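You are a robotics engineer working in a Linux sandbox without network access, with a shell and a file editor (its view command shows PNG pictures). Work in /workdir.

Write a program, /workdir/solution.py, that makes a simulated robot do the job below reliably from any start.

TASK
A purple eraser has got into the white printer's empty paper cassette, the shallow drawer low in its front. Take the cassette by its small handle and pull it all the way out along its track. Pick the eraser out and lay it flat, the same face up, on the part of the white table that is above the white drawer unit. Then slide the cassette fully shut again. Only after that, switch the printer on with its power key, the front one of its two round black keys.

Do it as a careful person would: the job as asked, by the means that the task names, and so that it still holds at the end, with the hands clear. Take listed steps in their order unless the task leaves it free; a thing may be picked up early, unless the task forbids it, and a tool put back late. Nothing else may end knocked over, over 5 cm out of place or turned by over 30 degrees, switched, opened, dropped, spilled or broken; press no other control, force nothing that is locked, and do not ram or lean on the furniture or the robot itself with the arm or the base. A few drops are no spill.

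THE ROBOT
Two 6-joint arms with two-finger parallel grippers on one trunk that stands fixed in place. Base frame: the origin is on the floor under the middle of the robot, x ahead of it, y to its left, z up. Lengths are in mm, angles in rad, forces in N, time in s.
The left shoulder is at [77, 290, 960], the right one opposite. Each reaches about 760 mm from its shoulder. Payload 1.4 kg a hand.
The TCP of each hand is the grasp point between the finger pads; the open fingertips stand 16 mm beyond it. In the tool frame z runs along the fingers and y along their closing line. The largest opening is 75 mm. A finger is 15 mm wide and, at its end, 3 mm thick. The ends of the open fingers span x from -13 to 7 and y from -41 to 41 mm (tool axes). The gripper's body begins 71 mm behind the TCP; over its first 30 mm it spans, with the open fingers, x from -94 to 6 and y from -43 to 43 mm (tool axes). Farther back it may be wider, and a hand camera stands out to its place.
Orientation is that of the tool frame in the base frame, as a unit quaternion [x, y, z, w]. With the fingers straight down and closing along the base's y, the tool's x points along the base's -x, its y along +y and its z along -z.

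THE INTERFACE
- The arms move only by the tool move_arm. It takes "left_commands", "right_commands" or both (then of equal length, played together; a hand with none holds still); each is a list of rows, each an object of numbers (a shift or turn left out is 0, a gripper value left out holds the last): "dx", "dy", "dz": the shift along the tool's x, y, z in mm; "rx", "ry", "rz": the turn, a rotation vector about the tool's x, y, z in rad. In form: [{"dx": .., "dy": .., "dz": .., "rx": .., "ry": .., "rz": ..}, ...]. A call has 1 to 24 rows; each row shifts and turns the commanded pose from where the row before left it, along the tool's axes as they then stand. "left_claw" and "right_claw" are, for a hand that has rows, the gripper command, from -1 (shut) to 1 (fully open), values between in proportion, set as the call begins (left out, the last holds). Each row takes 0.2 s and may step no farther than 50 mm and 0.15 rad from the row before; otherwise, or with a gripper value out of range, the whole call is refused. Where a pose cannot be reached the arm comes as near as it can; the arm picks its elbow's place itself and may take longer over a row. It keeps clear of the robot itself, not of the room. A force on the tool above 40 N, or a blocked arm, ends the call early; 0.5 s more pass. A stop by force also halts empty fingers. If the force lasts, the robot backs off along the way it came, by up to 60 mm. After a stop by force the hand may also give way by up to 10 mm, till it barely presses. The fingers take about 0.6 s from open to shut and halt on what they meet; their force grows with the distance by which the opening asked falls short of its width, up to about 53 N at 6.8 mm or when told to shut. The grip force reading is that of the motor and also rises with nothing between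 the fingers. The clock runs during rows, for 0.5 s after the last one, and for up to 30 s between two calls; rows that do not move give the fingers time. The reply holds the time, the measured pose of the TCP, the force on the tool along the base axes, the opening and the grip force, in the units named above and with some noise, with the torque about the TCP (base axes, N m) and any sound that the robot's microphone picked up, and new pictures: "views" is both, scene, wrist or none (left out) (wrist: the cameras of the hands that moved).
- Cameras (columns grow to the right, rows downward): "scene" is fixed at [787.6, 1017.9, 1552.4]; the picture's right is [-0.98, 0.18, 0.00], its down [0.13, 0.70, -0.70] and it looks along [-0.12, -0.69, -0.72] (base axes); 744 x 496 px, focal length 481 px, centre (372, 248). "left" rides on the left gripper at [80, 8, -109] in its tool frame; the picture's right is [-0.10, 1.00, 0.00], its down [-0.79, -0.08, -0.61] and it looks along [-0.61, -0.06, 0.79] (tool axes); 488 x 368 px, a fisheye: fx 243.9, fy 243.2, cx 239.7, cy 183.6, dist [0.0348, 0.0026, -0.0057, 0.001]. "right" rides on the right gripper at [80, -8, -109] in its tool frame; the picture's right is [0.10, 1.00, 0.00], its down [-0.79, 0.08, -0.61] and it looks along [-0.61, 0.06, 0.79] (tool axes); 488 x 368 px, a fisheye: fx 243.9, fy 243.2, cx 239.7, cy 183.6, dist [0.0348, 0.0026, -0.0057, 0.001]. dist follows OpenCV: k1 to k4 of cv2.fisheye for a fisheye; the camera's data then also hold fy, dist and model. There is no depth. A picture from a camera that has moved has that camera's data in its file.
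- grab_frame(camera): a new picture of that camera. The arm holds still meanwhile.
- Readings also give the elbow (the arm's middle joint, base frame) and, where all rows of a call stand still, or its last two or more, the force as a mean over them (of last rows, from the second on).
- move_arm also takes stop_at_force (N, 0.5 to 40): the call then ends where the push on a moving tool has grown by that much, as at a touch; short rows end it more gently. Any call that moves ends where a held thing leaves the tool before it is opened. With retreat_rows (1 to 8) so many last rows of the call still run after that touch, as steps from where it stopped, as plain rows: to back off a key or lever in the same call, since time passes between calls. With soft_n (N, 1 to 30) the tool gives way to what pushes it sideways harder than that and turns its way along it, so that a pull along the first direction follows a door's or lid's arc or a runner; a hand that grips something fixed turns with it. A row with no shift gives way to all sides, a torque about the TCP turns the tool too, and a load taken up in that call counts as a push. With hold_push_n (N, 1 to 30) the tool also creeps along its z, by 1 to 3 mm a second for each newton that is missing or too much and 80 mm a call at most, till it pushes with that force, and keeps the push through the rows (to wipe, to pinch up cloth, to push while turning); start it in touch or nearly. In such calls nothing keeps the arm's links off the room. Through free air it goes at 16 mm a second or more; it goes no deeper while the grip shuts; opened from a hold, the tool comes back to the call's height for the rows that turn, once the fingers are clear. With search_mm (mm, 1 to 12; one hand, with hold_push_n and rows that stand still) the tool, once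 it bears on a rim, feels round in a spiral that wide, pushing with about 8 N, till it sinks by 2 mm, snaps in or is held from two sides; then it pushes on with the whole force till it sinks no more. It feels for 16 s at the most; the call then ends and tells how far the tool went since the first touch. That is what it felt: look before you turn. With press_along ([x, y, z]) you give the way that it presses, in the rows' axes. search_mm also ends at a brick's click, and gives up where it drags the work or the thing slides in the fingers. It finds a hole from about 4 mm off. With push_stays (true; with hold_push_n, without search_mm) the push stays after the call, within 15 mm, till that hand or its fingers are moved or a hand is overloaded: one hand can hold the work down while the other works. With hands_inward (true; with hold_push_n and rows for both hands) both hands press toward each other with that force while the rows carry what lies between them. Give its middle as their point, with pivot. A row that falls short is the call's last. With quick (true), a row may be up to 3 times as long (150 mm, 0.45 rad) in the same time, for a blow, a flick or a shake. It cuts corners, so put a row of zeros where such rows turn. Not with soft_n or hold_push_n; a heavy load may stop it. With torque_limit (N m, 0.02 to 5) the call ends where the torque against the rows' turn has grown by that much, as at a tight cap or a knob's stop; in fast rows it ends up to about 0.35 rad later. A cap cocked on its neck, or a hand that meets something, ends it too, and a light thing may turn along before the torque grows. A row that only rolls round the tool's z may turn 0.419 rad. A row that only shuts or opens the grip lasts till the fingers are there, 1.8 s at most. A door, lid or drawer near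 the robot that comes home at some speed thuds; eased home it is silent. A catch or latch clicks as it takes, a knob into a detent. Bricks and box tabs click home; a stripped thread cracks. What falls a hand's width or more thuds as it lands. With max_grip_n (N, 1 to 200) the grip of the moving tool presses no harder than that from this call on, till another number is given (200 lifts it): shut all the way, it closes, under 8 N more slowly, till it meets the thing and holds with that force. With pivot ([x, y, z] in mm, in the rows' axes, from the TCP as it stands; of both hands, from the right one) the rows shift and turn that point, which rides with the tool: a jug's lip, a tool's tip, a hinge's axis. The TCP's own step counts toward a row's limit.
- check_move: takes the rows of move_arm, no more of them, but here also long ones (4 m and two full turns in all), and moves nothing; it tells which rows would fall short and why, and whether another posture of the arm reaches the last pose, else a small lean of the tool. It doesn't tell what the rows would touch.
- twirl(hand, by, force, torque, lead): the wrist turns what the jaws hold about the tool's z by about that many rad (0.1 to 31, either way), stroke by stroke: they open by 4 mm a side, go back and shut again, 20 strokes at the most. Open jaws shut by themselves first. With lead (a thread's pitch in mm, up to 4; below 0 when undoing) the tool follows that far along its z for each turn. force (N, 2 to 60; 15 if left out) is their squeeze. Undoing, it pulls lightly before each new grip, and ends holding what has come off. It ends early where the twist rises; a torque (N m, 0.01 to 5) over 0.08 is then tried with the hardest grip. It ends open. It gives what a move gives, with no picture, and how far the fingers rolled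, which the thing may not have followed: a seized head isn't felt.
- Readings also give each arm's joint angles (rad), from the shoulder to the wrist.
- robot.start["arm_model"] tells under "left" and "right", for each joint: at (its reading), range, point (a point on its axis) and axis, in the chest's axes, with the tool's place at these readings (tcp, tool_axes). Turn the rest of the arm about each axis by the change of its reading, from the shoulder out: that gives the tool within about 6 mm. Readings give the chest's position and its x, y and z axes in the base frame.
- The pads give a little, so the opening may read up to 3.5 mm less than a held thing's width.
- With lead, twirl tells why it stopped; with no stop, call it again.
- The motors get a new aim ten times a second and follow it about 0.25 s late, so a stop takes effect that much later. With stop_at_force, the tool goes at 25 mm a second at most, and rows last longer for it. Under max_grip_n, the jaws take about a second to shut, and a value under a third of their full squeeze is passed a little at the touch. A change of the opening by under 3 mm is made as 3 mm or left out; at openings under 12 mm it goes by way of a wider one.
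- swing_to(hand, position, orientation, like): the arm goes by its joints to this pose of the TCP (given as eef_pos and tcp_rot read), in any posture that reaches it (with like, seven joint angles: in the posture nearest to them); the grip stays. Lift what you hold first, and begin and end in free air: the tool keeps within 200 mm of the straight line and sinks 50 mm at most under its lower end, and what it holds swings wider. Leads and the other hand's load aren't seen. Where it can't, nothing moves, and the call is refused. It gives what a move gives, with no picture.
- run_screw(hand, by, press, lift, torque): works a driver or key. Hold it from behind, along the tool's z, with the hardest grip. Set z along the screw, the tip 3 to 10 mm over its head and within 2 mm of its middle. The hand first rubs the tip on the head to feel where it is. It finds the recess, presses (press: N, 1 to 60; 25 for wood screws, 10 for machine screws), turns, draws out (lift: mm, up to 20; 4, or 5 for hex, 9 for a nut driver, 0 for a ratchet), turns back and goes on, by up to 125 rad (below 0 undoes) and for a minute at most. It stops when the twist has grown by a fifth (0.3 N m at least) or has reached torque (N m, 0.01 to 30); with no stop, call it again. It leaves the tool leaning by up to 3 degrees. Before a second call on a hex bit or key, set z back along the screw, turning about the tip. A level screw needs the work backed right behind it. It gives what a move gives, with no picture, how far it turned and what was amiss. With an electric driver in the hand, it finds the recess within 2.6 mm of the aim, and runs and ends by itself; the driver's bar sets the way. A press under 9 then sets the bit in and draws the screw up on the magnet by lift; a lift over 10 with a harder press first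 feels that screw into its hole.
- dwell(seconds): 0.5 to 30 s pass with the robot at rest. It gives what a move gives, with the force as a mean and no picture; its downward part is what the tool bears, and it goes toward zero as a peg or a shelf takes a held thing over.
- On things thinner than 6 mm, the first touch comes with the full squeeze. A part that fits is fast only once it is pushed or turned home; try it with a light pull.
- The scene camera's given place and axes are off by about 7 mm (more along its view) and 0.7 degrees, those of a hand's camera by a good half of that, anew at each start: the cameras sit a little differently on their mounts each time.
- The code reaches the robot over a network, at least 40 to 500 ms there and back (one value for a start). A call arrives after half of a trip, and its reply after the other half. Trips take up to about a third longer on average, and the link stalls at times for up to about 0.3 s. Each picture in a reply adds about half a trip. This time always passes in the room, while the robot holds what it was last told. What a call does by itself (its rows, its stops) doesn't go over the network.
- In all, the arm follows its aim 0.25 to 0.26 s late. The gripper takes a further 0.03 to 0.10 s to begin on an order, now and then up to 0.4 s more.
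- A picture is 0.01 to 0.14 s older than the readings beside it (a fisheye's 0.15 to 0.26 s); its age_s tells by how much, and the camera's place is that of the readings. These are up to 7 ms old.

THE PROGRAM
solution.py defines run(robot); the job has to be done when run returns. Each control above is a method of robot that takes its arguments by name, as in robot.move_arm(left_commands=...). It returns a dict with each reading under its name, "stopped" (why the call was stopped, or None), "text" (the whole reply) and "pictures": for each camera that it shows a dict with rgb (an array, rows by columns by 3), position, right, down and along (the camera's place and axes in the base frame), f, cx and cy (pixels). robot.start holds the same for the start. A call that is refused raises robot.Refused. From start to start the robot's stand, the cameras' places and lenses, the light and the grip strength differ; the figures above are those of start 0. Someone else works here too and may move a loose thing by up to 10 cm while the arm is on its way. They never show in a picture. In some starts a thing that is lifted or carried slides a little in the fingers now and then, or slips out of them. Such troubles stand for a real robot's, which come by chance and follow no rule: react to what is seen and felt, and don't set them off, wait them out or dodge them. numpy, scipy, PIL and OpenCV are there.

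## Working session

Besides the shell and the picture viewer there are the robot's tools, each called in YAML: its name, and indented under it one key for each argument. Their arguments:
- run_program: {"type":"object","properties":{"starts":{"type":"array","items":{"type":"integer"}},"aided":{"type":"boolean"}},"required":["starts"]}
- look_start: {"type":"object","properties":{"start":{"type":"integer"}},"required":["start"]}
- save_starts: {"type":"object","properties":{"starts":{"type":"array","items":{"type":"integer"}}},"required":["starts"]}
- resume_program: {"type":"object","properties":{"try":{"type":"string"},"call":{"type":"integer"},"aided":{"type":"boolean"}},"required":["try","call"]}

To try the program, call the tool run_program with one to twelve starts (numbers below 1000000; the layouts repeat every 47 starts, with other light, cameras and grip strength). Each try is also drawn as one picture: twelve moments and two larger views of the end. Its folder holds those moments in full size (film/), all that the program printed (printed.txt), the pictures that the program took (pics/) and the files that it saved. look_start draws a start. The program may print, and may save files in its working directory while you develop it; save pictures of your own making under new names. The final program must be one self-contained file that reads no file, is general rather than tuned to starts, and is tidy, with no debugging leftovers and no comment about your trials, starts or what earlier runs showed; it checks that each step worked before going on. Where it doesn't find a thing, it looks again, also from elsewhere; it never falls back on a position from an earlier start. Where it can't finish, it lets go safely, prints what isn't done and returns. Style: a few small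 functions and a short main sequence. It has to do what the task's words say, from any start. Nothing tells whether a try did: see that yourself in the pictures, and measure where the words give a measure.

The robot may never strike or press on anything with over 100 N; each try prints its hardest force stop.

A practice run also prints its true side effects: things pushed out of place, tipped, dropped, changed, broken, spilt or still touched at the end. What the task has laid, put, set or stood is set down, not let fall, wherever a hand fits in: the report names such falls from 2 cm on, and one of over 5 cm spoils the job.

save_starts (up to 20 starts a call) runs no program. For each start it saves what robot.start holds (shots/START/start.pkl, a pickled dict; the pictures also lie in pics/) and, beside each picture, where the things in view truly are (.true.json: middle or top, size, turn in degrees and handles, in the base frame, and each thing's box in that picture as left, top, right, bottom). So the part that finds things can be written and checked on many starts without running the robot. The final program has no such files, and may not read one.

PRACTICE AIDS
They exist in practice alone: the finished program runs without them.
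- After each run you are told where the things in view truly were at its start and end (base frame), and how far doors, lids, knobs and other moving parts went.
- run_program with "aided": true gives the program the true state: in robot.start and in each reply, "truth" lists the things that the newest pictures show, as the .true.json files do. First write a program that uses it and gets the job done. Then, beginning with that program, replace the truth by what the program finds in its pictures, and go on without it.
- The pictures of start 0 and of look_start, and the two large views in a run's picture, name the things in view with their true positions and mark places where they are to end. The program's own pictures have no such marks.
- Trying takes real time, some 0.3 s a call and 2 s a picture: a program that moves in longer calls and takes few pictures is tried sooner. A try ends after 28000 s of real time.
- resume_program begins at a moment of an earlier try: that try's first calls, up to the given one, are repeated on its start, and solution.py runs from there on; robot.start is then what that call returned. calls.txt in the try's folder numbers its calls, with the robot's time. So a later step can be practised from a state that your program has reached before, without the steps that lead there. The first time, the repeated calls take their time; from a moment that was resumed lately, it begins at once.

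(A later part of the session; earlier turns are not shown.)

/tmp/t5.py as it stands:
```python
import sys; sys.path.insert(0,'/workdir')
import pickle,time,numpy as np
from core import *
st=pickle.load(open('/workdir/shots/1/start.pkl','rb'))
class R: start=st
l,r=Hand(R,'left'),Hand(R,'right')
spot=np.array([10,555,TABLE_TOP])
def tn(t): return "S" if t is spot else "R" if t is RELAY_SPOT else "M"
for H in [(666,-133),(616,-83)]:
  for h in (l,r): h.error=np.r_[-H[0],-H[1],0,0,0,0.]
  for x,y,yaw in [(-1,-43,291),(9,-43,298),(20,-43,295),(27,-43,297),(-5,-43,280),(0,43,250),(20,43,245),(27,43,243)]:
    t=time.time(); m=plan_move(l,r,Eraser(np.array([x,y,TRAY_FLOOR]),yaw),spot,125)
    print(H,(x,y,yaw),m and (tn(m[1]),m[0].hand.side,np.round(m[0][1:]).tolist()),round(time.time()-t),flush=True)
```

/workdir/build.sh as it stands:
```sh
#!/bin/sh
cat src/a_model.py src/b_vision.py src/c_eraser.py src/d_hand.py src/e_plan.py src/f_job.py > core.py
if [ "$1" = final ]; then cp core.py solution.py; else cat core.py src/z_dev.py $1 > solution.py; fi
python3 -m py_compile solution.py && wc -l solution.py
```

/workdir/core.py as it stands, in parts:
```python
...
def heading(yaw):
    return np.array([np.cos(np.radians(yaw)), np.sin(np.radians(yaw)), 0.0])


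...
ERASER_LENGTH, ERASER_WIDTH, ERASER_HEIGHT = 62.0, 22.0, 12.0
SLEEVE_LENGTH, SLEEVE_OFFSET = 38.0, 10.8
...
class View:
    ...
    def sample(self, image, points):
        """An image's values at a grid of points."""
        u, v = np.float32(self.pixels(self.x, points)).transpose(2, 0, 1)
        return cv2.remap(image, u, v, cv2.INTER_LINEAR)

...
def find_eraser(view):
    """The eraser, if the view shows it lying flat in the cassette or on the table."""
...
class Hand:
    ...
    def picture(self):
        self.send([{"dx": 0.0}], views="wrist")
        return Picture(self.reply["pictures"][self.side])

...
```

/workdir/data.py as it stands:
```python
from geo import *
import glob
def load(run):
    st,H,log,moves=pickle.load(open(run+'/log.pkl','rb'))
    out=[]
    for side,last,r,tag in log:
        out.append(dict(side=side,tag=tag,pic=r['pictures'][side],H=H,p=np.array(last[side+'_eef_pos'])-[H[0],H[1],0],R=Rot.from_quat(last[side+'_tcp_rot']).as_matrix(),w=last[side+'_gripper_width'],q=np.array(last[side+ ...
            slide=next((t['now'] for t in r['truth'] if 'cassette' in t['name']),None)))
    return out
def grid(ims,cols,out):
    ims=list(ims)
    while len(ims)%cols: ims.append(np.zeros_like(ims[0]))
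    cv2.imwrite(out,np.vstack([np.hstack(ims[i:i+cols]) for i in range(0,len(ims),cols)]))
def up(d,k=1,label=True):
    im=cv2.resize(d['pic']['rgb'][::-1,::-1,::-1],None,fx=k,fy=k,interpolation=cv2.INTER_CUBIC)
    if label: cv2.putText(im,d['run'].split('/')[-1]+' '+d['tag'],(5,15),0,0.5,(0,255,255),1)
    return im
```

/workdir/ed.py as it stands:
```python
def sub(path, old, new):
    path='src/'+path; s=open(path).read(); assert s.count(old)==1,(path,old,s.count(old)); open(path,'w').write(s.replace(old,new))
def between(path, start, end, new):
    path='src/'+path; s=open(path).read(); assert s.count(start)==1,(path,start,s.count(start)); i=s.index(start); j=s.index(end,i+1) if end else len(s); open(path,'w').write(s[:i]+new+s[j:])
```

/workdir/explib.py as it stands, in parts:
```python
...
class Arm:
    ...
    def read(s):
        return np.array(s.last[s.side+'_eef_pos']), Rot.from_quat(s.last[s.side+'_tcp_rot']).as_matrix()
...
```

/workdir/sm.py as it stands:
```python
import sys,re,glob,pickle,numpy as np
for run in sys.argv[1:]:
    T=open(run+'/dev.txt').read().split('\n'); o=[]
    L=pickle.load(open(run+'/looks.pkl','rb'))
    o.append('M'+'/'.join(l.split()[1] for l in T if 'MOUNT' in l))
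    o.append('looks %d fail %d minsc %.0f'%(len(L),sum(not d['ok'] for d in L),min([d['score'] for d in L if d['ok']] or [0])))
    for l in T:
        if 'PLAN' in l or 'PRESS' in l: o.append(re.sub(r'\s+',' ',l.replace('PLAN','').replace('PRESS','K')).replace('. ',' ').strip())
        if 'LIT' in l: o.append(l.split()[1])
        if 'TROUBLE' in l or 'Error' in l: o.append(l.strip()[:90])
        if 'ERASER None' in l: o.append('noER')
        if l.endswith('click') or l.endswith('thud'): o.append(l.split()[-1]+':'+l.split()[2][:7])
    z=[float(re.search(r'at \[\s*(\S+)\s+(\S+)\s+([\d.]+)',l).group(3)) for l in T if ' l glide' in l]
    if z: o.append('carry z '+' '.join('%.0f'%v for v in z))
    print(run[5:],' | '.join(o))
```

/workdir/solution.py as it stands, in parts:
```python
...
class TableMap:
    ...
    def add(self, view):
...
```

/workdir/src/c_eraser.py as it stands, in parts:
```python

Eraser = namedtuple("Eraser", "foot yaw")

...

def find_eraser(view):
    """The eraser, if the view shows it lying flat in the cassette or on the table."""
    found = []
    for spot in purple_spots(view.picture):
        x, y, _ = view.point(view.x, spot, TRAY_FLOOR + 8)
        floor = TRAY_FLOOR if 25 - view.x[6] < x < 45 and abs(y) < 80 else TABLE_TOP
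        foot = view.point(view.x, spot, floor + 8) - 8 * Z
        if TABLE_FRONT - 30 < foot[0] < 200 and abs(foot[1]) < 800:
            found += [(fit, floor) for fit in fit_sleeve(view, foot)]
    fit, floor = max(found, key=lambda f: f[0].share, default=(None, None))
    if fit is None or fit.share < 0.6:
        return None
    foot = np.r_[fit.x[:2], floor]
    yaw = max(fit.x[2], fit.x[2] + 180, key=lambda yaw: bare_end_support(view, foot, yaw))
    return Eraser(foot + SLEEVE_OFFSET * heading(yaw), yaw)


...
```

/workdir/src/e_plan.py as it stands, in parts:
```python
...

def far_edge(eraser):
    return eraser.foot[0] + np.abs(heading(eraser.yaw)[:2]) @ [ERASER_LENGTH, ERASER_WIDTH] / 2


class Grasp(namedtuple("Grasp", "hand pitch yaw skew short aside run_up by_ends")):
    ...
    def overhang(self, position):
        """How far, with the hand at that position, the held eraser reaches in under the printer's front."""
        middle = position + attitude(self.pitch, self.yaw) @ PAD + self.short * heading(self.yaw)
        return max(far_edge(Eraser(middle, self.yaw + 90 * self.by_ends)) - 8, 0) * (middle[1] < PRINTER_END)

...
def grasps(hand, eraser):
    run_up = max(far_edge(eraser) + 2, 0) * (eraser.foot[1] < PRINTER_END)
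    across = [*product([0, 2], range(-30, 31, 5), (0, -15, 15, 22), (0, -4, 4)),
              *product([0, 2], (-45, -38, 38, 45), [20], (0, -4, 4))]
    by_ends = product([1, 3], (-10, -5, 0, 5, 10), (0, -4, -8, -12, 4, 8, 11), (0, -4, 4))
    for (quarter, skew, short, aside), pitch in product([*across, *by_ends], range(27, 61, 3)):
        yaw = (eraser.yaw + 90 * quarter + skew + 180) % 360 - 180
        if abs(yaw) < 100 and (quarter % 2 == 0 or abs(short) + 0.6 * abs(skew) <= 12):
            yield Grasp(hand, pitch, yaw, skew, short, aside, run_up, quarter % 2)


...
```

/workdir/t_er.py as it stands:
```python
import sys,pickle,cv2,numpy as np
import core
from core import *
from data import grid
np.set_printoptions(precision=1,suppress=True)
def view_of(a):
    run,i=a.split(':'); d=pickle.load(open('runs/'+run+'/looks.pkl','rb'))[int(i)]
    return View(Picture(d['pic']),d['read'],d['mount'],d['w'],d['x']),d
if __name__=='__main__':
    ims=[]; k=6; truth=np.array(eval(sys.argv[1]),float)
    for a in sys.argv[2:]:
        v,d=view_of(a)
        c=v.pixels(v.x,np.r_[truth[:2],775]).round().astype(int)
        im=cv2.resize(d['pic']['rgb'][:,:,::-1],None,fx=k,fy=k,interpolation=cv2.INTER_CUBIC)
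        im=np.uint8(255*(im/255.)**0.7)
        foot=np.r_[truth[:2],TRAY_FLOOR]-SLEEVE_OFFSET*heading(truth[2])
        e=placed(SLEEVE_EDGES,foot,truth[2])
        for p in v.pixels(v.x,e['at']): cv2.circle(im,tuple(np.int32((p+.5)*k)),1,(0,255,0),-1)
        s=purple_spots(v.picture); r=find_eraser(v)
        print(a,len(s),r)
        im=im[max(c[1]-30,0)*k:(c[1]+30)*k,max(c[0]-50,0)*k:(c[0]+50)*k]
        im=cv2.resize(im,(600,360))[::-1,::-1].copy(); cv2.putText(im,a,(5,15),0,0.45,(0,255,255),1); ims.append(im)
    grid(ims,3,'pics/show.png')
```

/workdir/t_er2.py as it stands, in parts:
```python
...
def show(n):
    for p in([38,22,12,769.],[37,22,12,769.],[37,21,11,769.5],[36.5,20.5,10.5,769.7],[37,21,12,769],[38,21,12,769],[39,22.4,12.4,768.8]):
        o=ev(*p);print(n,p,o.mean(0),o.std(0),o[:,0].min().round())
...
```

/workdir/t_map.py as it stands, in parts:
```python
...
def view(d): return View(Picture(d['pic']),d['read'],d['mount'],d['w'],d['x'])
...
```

run_program:
  starts: [144,159,172,176]

```text
start 144: the program ran to its end; ended at 605 s after 440 calls; force stops 0; side effects: none; picture: runs/021_start144/film.png
truly, at the start (base frame, mm): printer paper cassette middle [750.0, -133.0, 770.0], slid to 0.0 (shut 0.0, open 125.0); white table top [750.0, 380.0, 757.0], turned -90.0 degrees; printer power key middle [724.0, -25.0, 817.0], slid to -0.0 (shut 0.0, open 2.0); roll end cap middle [582.0, -552.0, 908.0], turned -90.0 degrees
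truly, at the end (base frame, mm): printer paper cassette middle [749.0, -133.0, 770.0], slid to 0.1 (shut 0.0, open 125.0); eraser middle [676.0, 409.0, 763.0], turned 1.0 degrees; white table top [750.0, 380.0, 757.0], turned -90.0 degrees; printer power key middle [724.0, -25.0, 817.0], slid to -0.0 (shut 0.0, open 2.0); roll end cap middle [582.0, -552.0, 908.0], turned -90.0 degrees; roll end cap middle [584.0, -604.0, 909.0], turned -90.0 degrees; hole punch lever middle [710.0, 162.0, 815.0], turned to -0.0 degrees (shut 0.0, open 16.0)
truly, parts that move: printer paper cassette slides from 0 (shut) to 125 (open) mm: 0 at the start, 0 to 125 on the way, 0.1 at the end; printer power key slides from 0 (shut) to 2 (open) mm: -0 at the start, -0 to 0.7 on the way, -0 at the end; hole punch lever turns from 0 (shut) to 16 (open) degrees: -0 at the start, -0 to -0 on the way, -0 at the end; printer print key slides from 0 (shut) to 2 (open) mm: -0 at the start, -0 to -0 on the way, -0 at the end; stapler arm turns from 0 (shut) to 9 (open) degrees: -0 at the start, -0 to -0 on the way, -0 at the end; printer lid turns from 0 (shut) to 85 (open) degrees: -0 at the start, -0 to -0 on the way, -0 at the end; top white drawer unit drawer slides from 0 (shut) to 265 (open) mm: 0 at the start, 0 to 0 on the way, 0 at the end; swatch book cover turns from 0 (shut) to 180 (open) degrees: -0 at the start, -0 to -0 on the way, -0 at the end
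staged (10, -44)

start 159: the program ran to its end; ended at 716 s after 455 calls; force stops 0; side effects: none; picture: runs/021_start159/film.png
truly, at the start (base frame, mm): printer paper cassette middle [750.0, -133.0, 770.0], slid to 0.0 (shut 0.0, open 125.0); white table top [750.0, 380.0, 757.0], turned -90.0 degrees; printer power key middle [724.0, -25.0, 817.0], slid to -0.0 (shut 0.0, open 2.0); hole punch lever middle [710.0, 162.0, 815.0], turned to -0.0 degrees (shut 0.0, open 16.0)
truly, at the end (base frame, mm): printer paper cassette middle [621.0, -135.0, 770.0], slid to 125.0 (shut 0.0, open 125.0); eraser middle [676.0, -193.0, 775.0], turned -13.0 degrees; white table top [750.0, 380.0, 757.0], turned -90.0 degrees; printer power key middle [719.0, -27.0, 817.0], slid to -0.0 (shut 0.0, open 2.0); roll end cap middle [582.0, -552.0, 908.0], turned -90.0 degrees; roll end cap middle [584.0, -604.0, 909.0], turned -90.0 degrees; hole punch lever middle [710.0, 162.0, 815.0], turned to -0.0 degrees (shut 0.0, open 16.0)
truly, parts that move: printer paper cassette slides from 0 (shut) to 125 (open) mm: 0 at the start, 0 to 125 on the way, 125 at the end; printer power key slides from 0 (shut) to 2 (open) mm: -0 at the start, -0 to -0 on the way, -0 at the end; hole punch lever turns from 0 (shut) to 16 (open) degrees: -0 at the start, -0 to -0 on the way, -0 at the end; printer print key slides from 0 (shut) to 2 (open) mm: -0 at the start, -0 to -0 on the way, -0 at the end; stapler arm turns from 0 (shut) to 9 (open) degrees: -0 at the start, -0 to -0 on the way, -0 at the end; printer lid turns from 0 (shut) to 85 (open) degrees: -0 at the start, -0 to 0.1 on the way, -0 at the end; top white drawer unit drawer slides from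 0 (shut) to 265 (open) mm: 0 at the start, 0 to 0 on the way, 0 at the end; swatch book cover turns from 0 (shut) to 180 (open) degrees: -0 at the start, -0 to -0 on the way, -0 at the end
staged (30, -40)
trouble: the eraser is not in the hand
trouble: the eraser could not be laid on the table
Stopped because the eraser could not be laid on the table. Not done: lay the eraser on the table, shut the cassette, switch the printer on

start 172: the program ran to its end; ended at 350 s after 223 calls; force stops 0; side effects: none; picture: runs/021_start172/film.png
truly, at the start (base frame, mm): printer paper cassette middle [700.0, -83.0, 770.0], slid to 0.0 (shut 0.0, open 125.0); white table top [700.0, 430.0, 757.0], turned -90.0 degrees; printer power key middle [674.0, 25.0, 817.0], slid to -0.0 (shut 0.0, open 2.0); roll end cap middle [532.0, -502.0, 908.0], turned -90.0 degrees
truly, at the end (base frame, mm): printer paper cassette middle [699.0, -83.0, 770.0], slid to 0.1 (shut 0.0, open 125.0); eraser middle [629.0, 470.0, 763.0], turned 1.0 degrees; white table top [700.0, 430.0, 757.0], turned -90.0 degrees; printer power key middle [674.0, 25.0, 817.0], slid to -0.0 (shut 0.0, open 2.0); roll end cap middle [532.0, -502.0, 908.0], turned -90.0 degrees; roll end cap middle [534.0, -554.0, 909.0], turned -90.0 degrees; hole punch lever middle [660.0, 212.0, 815.0], turned to -0.0 degrees (shut 0.0, open 16.0); roll end cap middle [531.0, -636.0, 917.0], turned -90.0 degrees; hole punch middle [670.0, 210.0, 776.0], turned -100.0 degrees; roll end cap middle [529.0, -641.0, 857.0], turned -90.0 degrees; glitter gold vinyl roll middle [696.0, -502.0, 908.0], turned -90.0 degrees; printer lid middle [733.0, -220.0, 842.0], turned to -0.0 degrees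 (shut 0.0, open 85.0); pale vinyl roll middle [713.0, -501.0, 965.0], turned -90.0 degrees; pearl vinyl roll middle [718.0, -502.0, 1018.0], turned -90.0 degrees; matt red vinyl roll middle [708.0, -505.0, 851.0], turned -90.0 degrees; roll end cap middle [532.0, -690.0, 973.0], turned -90.0 degrees
truly, parts that move: printer paper cassette slides from 0 (shut) to 125 (open) mm: 0 at the start, 0 to 125 on the way, 0.1 at the end; printer power key slides from 0 (shut) to 2 (open) mm: -0 at the start, -0 to 1 on the way, -0 at the end; hole punch lever turns from 0 (shut) to 16 (open) degrees: -0 at the start, -0 to -0 on the way, -0 at the end; printer print key slides from 0 (shut) to 2 (open) mm: -0 at the start, -0 to -0 on the way, -0 at the end; stapler arm turns from 0 (shut) to 9 (open) degrees: -0 at the start, -0 to -0 on the way, -0 at the end; printer lid turns from 0 (shut) to 85 (open) degrees: -0 at the start, -0 to -0 on the way, -0 at the end; top white drawer unit drawer slides from 0 (shut) to 265 (open) mm: 0 at the start, 0 to 0 on the way, 0 at the end; swatch book cover turns from 0 (shut) to 180 (open) degrees: -0 at the start, -0 to -0 on the way, -0 at the end
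staged (10, -44)

start 176: the program ran to its end; ended at 442 s after 312 calls; force stops 0; side effects: none; picture: runs/021_start176/film.png
truly, at the start (base frame, mm): printer paper cassette middle [650.0, -133.0, 770.0], slid to 0.0 (shut 0.0, open 125.0); white table top [650.0, 380.0, 757.0], turned -90.0 degrees; printer power key middle [624.0, -25.0, 817.0], slid to -0.0 (shut 0.0, open 2.0); hole punch lever middle [610.0, 162.0, 815.0], turned to -0.0 degrees (shut 0.0, open 16.0); hole punch middle [620.0, 160.0, 776.0], turned -100.0 degrees; printer print key middle [664.0, -25.0, 831.0], slid to -0.0 (shut 0.0, open 2.0); printer lid middle [684.0, -270.0, 842.0], turned to -0.0 degrees (shut 0.0, open 85.0); roll end cap middle [482.0, -552.0, 908.0], turned -90.0 degrees
truly, at the end (base frame, mm): printer paper cassette middle [650.0, -133.0, 770.0], slid to 0.0 (shut 0.0, open 125.0); eraser middle [580.0, 398.0, 763.0], turned -180.0 degrees; white table top [650.0, 380.0, 757.0], turned -90.0 degrees; printer power key middle [624.0, -25.0, 817.0], slid to -0.0 (shut 0.0, open 2.0); roll end cap middle [482.0, -552.0, 908.0], turned -90.0 degrees; hole punch lever middle [610.0, 162.0, 815.0], turned to -0.0 degrees (shut 0.0, open 16.0); roll end cap middle [484.0, -604.0, 909.0], turned -90.0 degrees; printer lid middle [684.0, -270.0, 842.0], turned to -0.0 degrees (shut 0.0, open 85.0); hole punch middle [620.0, 160.0, 776.0], turned -100.0 degrees; stapler arm middle [700.0, 348.0, 798.0], turned to -0.0 degrees (shut 0.0, open 9.0); glitter gold vinyl roll middle [646.0, -552.0, 908.0], turned -90.0 degrees; pale vinyl roll middle [663.0, -551.0, 965.0], turned -90.0 degrees; stapler middle [700.0, 350.0, 773.0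], turned -82.0 degrees; roll end cap middle [481.0, -686.0, 917.0], turned -90.0 degrees; transfer printer middle [695.0, -244.0, 813.0], turned -90.0 degrees; pearl vinyl roll middle [668.0, -552.0, 1018.0], turned -90.0 degrees
truly, parts that move: printer paper cassette slides from 0 (shut) to 125 (open) mm: 0 at the start, 0 to 125 on the way, 0 at the end; printer power key slides from 0 (shut) to 2 (open) mm: -0 at the start, -0 to 1 on the way, -0 at the end; hole punch lever turns from 0 (shut) to 16 (open) degrees: -0 at the start, -0 to -0 on the way, -0 at the end; printer print key slides from 0 (shut) to 2 (open) mm: -0 at the start, -0 to -0 on the way, -0 at the end; printer lid turns from 0 (shut) to 85 (open) degrees: -0 at the start, -0 to -0 on the way, -0 at the end; stapler arm turns from 0 (shut) to 9 (open) degrees: -0 at the start, -0 to -0 on the way, -0 at the end; top white drawer unit drawer slides from 0 (shut) to 265 (open) mm: 0 at the start, 0 to 0 on the way, 0 at the end; swatch book cover turns from 0 (shut) to 180 (open) degrees: -0 at the start, -0 to -0 on the way, -0 at the end
staged (29, 10)
```

```bash
cd /workdir && python3 sm.py runs/021_* | cut -c1-700; grep -E "grip<pick|carry|pick<|TROUBLE|PLAN" runs/021_start159/dev.txt | grep -v -E "sink_to|line_up" | sed -e 's/<move_eraser//' -e 's/<try_moving//' | cut -c1-135 | head -24
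```

```text
021_start144 M0.97/0.96 | looks 41 fail 0 minsc 41 | [ 10 -43.] 272 swing 3s | [ 7 -45.] 308 right [ 45 -27 25 15 0 36 0.] to [-32 -7.] 1s | [-27 -12.] 331 right [ 57 -29 0 0 0 7 0.] to [-52 32.] 2s | [-45 -42.] 318 right [ 57 -42 0 0 0 0 0.] to [-52 32.] 2s | [-48 32.] 320 left [ 57 -40 0 0 0 0 0.] to [ 10 543.] 2s | click:run_cas | K right [ 50.6 105 830.6] 66 | -0.244 | click:sink_to | -0.409 | carry z 810 790 789 789 790 797 796
021_start159 M0.96/0.96 | looks 49 fail 1 minsc 35 | [ 29 -43.] 271 swing 3s | [ 22 -44.] 307 right [51 -8 45 20 0 52 0.] to [-25 -3.] 1s | TROUBLE the eraser is not in the hand | noER | noER | noER | [ 44 -34.] 344 swing 3s | noER | noER | noER | noER | noER | noER | noER | noER | noER | noER | noER | noER | [ 39 -46.] 269 swing 3s | [ 14 -51.] 89 swing 4s | [ 14 -52.] 82 swing 4s | [ 8 -74.] 264 swing 4s | [ 11 -52.] 90 swing 3s | [ 11 -53.] 83 swing 4s | TROUBLE the eraser could not be laid on the table
021_start172 M0.96/0.96 | looks 23 fail 0 minsc 37 | [ 7 -45.] 270 swing 3s | [ 1 -45.] 305 left [ 60 -55 0 15 0 30 0.] to [ 10 553.] 1s | click:run_cas | K left [ 52.4 110.3 831.7] 57 | -0.216 | click:sink_to | -0.378 | carry z 810 791 787 788 791 796 792
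021_start176 M0.97/0.96 | looks 30 fail 1 minsc 32 | [26 11.] 271 swing 3s | [20 45.] 224 right [ 42 6 -38 20 0 52 0.] to [-25 2.] 1s | [-53 -32.] 184 left [ 51 -11 -15 0 0 0 0.] to [ 10 544.] 0s | click:run_cas | K right [ 55.7 107.1 832.9] 42 | -0.205 | click:sink_to | -0.467 | carry z 813 790 789 792 789 795 794
   PLAN [ 29. -43.] 271 swing 3s
   PLAN [ 22. -44.] 307 right [51. -8. 45. 20.  0. 52.  0.] to [-25.  -3.] 1s
207.4 r pick cmd [ 259.6  211.4 -152.7] got [319.  182.7 -47.5] at [-11.1  14.2 908.6] F [-10.  -6.   2.] w 70.8 0.1 el 1.41  
208.9 r pick cmd [ -3.8   6.6 -61.9] got [ -4.3   6.6 -58.6] at [-15.4  20.8 850. ] F [-8. -3.  1.] w 70.8 0.0 el 1.386  
223.1 r pick cmd [-1.9 -0.8 -6.5] got [-0.6  0.  -4. ] at [-28.5  15.  787.3] F [-0.  1.  3.] w 70.8 0.0 el 1.361  
224.7 r pick cmd [  9.2 -14.6  -2.5] got [  8.9 -15.8  -3.8] at [-19.6  -0.8 783.5] F [-6. -2.  3.] w 70.8 0.1 el 1.34  
226.4 r pick cmd [ 10.8 -12.5   1.3] got [ 10.1 -13.2   0.4] at [ -9.5 -14.  783.9] F [-7. -2.  1.] w 70.8 0.2 el 1.302  
228.0 r pick cmd [ 11.1 -13.    0.9] got [ 10.3 -12.6   0. ] at [  0.8 -26.6 783.9] F [-6. -2.  2.] w 70.8 0.1 el 1.267  
232.2 r grip<pick cmd [0. 0. 0.] got [0.6 0.1 0.7] at [  1.4 -26.5 784.6] F [-2. -1.  1.] w 0.0 3.4 el 1.262  
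235.1 r pick cmd [-31.4  41.1  12.9] got [-30.3  37.4   0.3] at [-28.9  10.9 784.9] F [10.  3. -1.] w 0.0 3.0 el 1.354  
236.7 r carry cmd [-24.4  -0.    0. ] got [-26.5  -0.3  -0.7] at [-55.4  10.6 784.2] F [ 5.  2. -2.] w 0.0 2.7 el 1.504  
238.0 r rise_to<carry cmd [ 7.   3.1 26.1] got [ 4.4  1.4 23.2] at [-51.   12.  807.4] F [ 1.  0. -2.] w 0.0 3.2 el 1.513  
   TROUBLE the eraser is not in the hand
   PLAN [ 44. -34.] 344 swing 3s
   PLAN [ 39. -46.] 269 swing 3s
   PLAN [ 14. -51.] 89 swing 4s
   PLAN [ 14. -52.] 82 swing 4s
   PLAN [  8. -74.] 264 swing 4s
   PLAN [ 11. -52.] 90 swing 3s
   PLAN [ 11. -53.] 83 swing 4s
   TROUBLE the eraser could not be laid on the table
```

```bash
cd /workdir && python3 - <<'EOF'
from ed import *
sub('e_plan.py','(-45, -38, 38, 45), [20], (0, -4, 4))]','(-38, 38), [18], (0, -4, 4))]')
EOF
./build.sh final; python3 /tmp/t5.py | head -5; awk 'length>120{print FILENAME": "FNR": "length}' solution.py; python3 -m pyflakes solution.py 2>&1 | head; python3 - <<'EOF'
import re,ast
s=open('/workdir/solution.py').read()
names=set()
for n in ast.walk(ast.parse(s)):
    if isinstance(n,(ast.FunctionDef,ast.ClassDef)): names.add(n.name)
    if isinstance(n,ast.Name) and isinstance(n.ctx,ast.Store) and n.id.isupper(): names.add(n.id)
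print('used once:',[n for n in names if len(re.findall(r'\b'+n+r'\b',s))<2])
print(sorted([(n.end_lineno-n.lineno+1,n.name) for n in ast.walk(ast.parse(s)) if isinstance(n,ast.FunctionDef)])[-8:])
EOF
```

```text
1052 solution.py
(666, -133) (-1, -43, 291) ('M', 'right', [48.0, -31.0, 38.0, 18.0, -4.0, 22.0, 0.0]) 3
(666, -133) (9, -43, 298) ('M', 'right', [45.0, -24.0, 38.0, 18.0, -4.0, 35.0, 0.0]) 1
(666, -133) (20, -43, 295) None 3
(666, -133) (27, -43, 297) None 3
(666, -133) (-5, -43, 280) None 5
solution.py: 109: 121
solution.py: 665: 121
solution.py: 774: 126
python3.13: No module named pyflakes
used once: ['run']
[(15, 'locate'), (15, 'set_cassette'), (16, 'match'), (16, 'run'), (17, 'fit_edges'), (18, 'pick'), (18, 'run_cassette'), (19, 'try_moving')]Traceback (most recent call last):
  File "/tmp/t5.py", line 13, in <module>
    print(H,(x,y,yaw),m and (tn(m[1]),m[0].hand.side,np.round(m[0][1:]).tolist()),round(time.time()-t),flush=True)
    ~~~~~^^^^^^^^^^^^^^^^^^^^^^^^^^^^^^^^^^^^^^^^^^^^^^^^^^^^^^^^^^^^^^^^^^^^^^^^^^^^^^^^^^^^^^^^^^^^^^^^^^^^^^^^^
BrokenPipeError: [Errno 32] Broken pipe
Exception ignored on flushing sys.stdout:
BrokenPipeError: [Errno 32] Broken pipe
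```

```bash
cd /workdir && cat > /tmp/t7.py <<'EOF'
import sys,glob; sys.path.insert(0,'/workdir')
from t_er import *
ims=[]
def top(a):
    v,d=view_of(a); e=find_eraser(v)
    if e is None: return None
    u,w=np.meshgrid(np.arange(-36,36,.4),np.arange(-16,16,.4))
    P=e.foot+u[...,None]*heading(e.yaw)+w[...,None]*heading(e.yaw-90)+12*Z
    im=v.sample(np.ascontiguousarray(d['pic']['rgb'][:,:,::-1]),P); im=np.uint8(255*(im/255.)**0.7)
    cv2.putText(im,a[:3]+a[9:]+d['who'][:4],(2,10),0,0.35,(0,255,255),1); return im
for r in ['020_start159','021_start176','020_start166','014_start115','014_start118','014_start120','014_start124','012_start108']:
    L=pickle.load(open('runs/'+r+'/looks.pkl','rb'))
    I=[i for i,d in enumerate(L) if 'seek' in d['who'] or 'pick' in d['who']]
    row=[x for x in (top(f'{r}:{i}') for i in (I if len(I)<8 else I[:2]+I[-6:])) if x is not None]
    ims+=row+[np.zeros_like(row[0])]*(8-len(row))
grid(ims,8,'pics/show.png')
EOF
python3 /tmp/t7.py
```

```text
(no output)
```

View /workdir/pics/show.png

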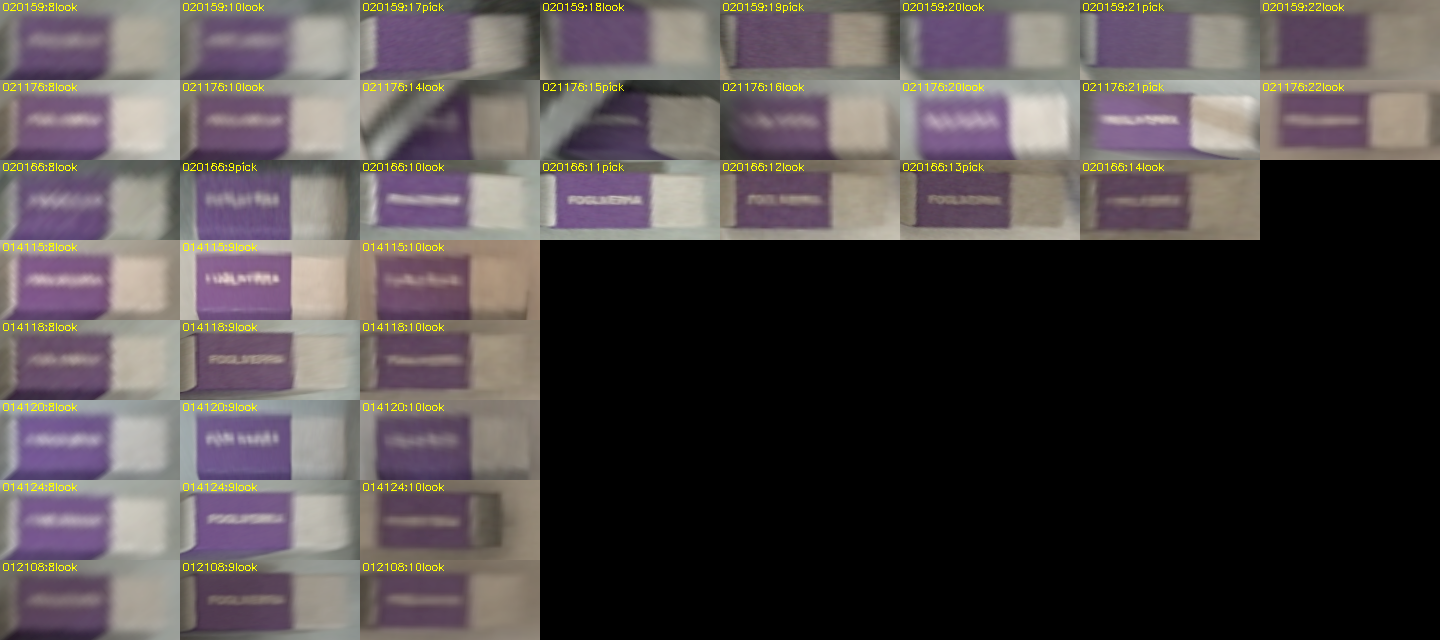

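```bash
cd /workdir && python3 - <<'EOF'
from ed import *
sub('c_eraser.py','Eraser = namedtuple("Eraser", "foot yaw")','Eraser = namedtuple("Eraser", "foot yaw lettered")')
sub('c_eraser.py','''def find_eraser(view):''','''def lettering(view, foot, yaw):
    """How much paler the sleeve's top is along its middle line than on both sides of it."""
    along, across = np.meshgrid(np.arange(-12, 13), np.arange(-8, 9))
    top = foot + ERASER_HEIGHT * Z + along[..., None] * heading(yaw) + across[..., None] * heading(yaw + 90)
    lines = view.sample(view.picture.colour[1], top).mean(1)
    return lines[6:11].max() - max(lines[:6].min(), lines[11:].min())


def find_eraser(view):''')
sub('c_eraser.py','return Eraser(foot + SLEEVE_OFFSET * heading(yaw), yaw)','return Eraser(foot + SLEEVE_OFFSET * heading(yaw), yaw, lettering(view, foot, yaw))')
sub('e_plan.py','''def far_edge(eraser):
    return eraser.foot[0] + np.abs(heading(eraser.yaw)[:2]) @ [ERASER_LENGTH, ERASER_WIDTH] / 2''','''def far_edge(middle, yaw):
    """The greatest x of the eraser."""
    return middle[0] + np.abs(heading(yaw)[:2]) @ [ERASER_LENGTH, ERASER_WIDTH] / 2''')
sub('e_plan.py','far_edge(Eraser(middle, self.yaw + 90 * self.by_ends))','far_edge(middle, self.yaw + 90 * self.by_ends)')
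sub('e_plan.py','far_edge(eraser) + 2','far_edge(eraser.foot, eraser.yaw) + 2')
EOF
./build.sh final; cat > /tmp/t8.py <<'EOF'
import sys,glob; sys.path.insert(0,'/workdir')
from t_er import *
T=[];F=[];C=[]
for r in sorted(glob.glob('runs/01[2-9]_*')+glob.glob('runs/02[01]*')):
    try: L=pickle.load(open(r+'/looks.pkl','rb'))
    except Exception: continue
    for i,d in enumerate(L):
        if 'seek' in d.get('who','') and d['ok']:
            a=f'{r[5:]}:{i}'; e=find_eraser(view_of(a)[0])
            if e: (F if '020_start159' in r and i>15 else T if e.foot[2]==757 else C).append((round(float(e.lettered),2),a[:3]+a[9:],round(e.foot[0])))
print('table',len(T),sorted(T)[:8],sorted(T)[-1]); print('flipped',F); print('tray x<5',sorted(c for c in C if c[2]<5)[:10]); print('tray deep',sorted(c[0] for c in C if c[2]>=5))
EOF
python3 /tmp/t8.py
```

```text
1061 solution.py
table 47 [(0.13, '014126:10', 15), (0.25, '014116:10', 9), (0.25, '017147:16', 16), (0.27, '012105:10', 11), (0.27, '012111:10', 10), (0.27, '014121:10', 6), (0.27, '014125:10', 12), (0.28, '012106:10', 17)] (0.66, '019162:10', -58)
flipped [(0.01, '020159:16', -7), (0.01, '020159:18', -43), (-0.0, '020159:20', -46), (-0.0, '020159:22', 10)]
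tray x<5 [(0.2, '021176:20', -53), (0.25, '017147:10', -22), (0.25, '017150:16', 1), (0.26, '017150:14', 3), (0.27, '021176:16', -11), (0.3, '014117:8', -7), (0.3, '014126:8', -57), (0.31, '017149:14', -33), (0.31, '018153:12', -10), (0.31, '019165:8', -58)]
tray deep [-0.09, -0.08, -0.08, -0.07, -0.07, -0.07, -0.07, -0.07, -0.07, -0.07, -0.07, -0.07, -0.07, -0.07, -0.07, -0.06, -0.06, -0.06, -0.06, -0.06, -0.06, -0.05, -0.05, -0.05, -0.05, -0.05, -0.04, -0.03, -0.03, -0.02, -0.02, -0.02, -0.02, -0.02, -0.02, -0.01, -0.01, -0.01, -0.01, -0.01, -0.01, -0.01, -0.01, -0.01, -0.01, -0.0, -0.0, 0.0, 0.0, 0.01, 0.01, 0.01, 0.01, 0.03, 0.03, 0.04, 0.04, 0.05, 0.08, 0.1, 0.11, 0.11, 0.13, 0.13, 0.15, 0.16, 0.19, 0.2, 0.23, 0.23, 0.24, 0.27, 0.27, 0.27, 0.28, 0.29, 0.29, 0.29, 0.29, 0.3, 0.31, 0.34, 0.34, 0.35, 0.36, 0.36, 0.36, 0.38, 0.42, 0.43]
```

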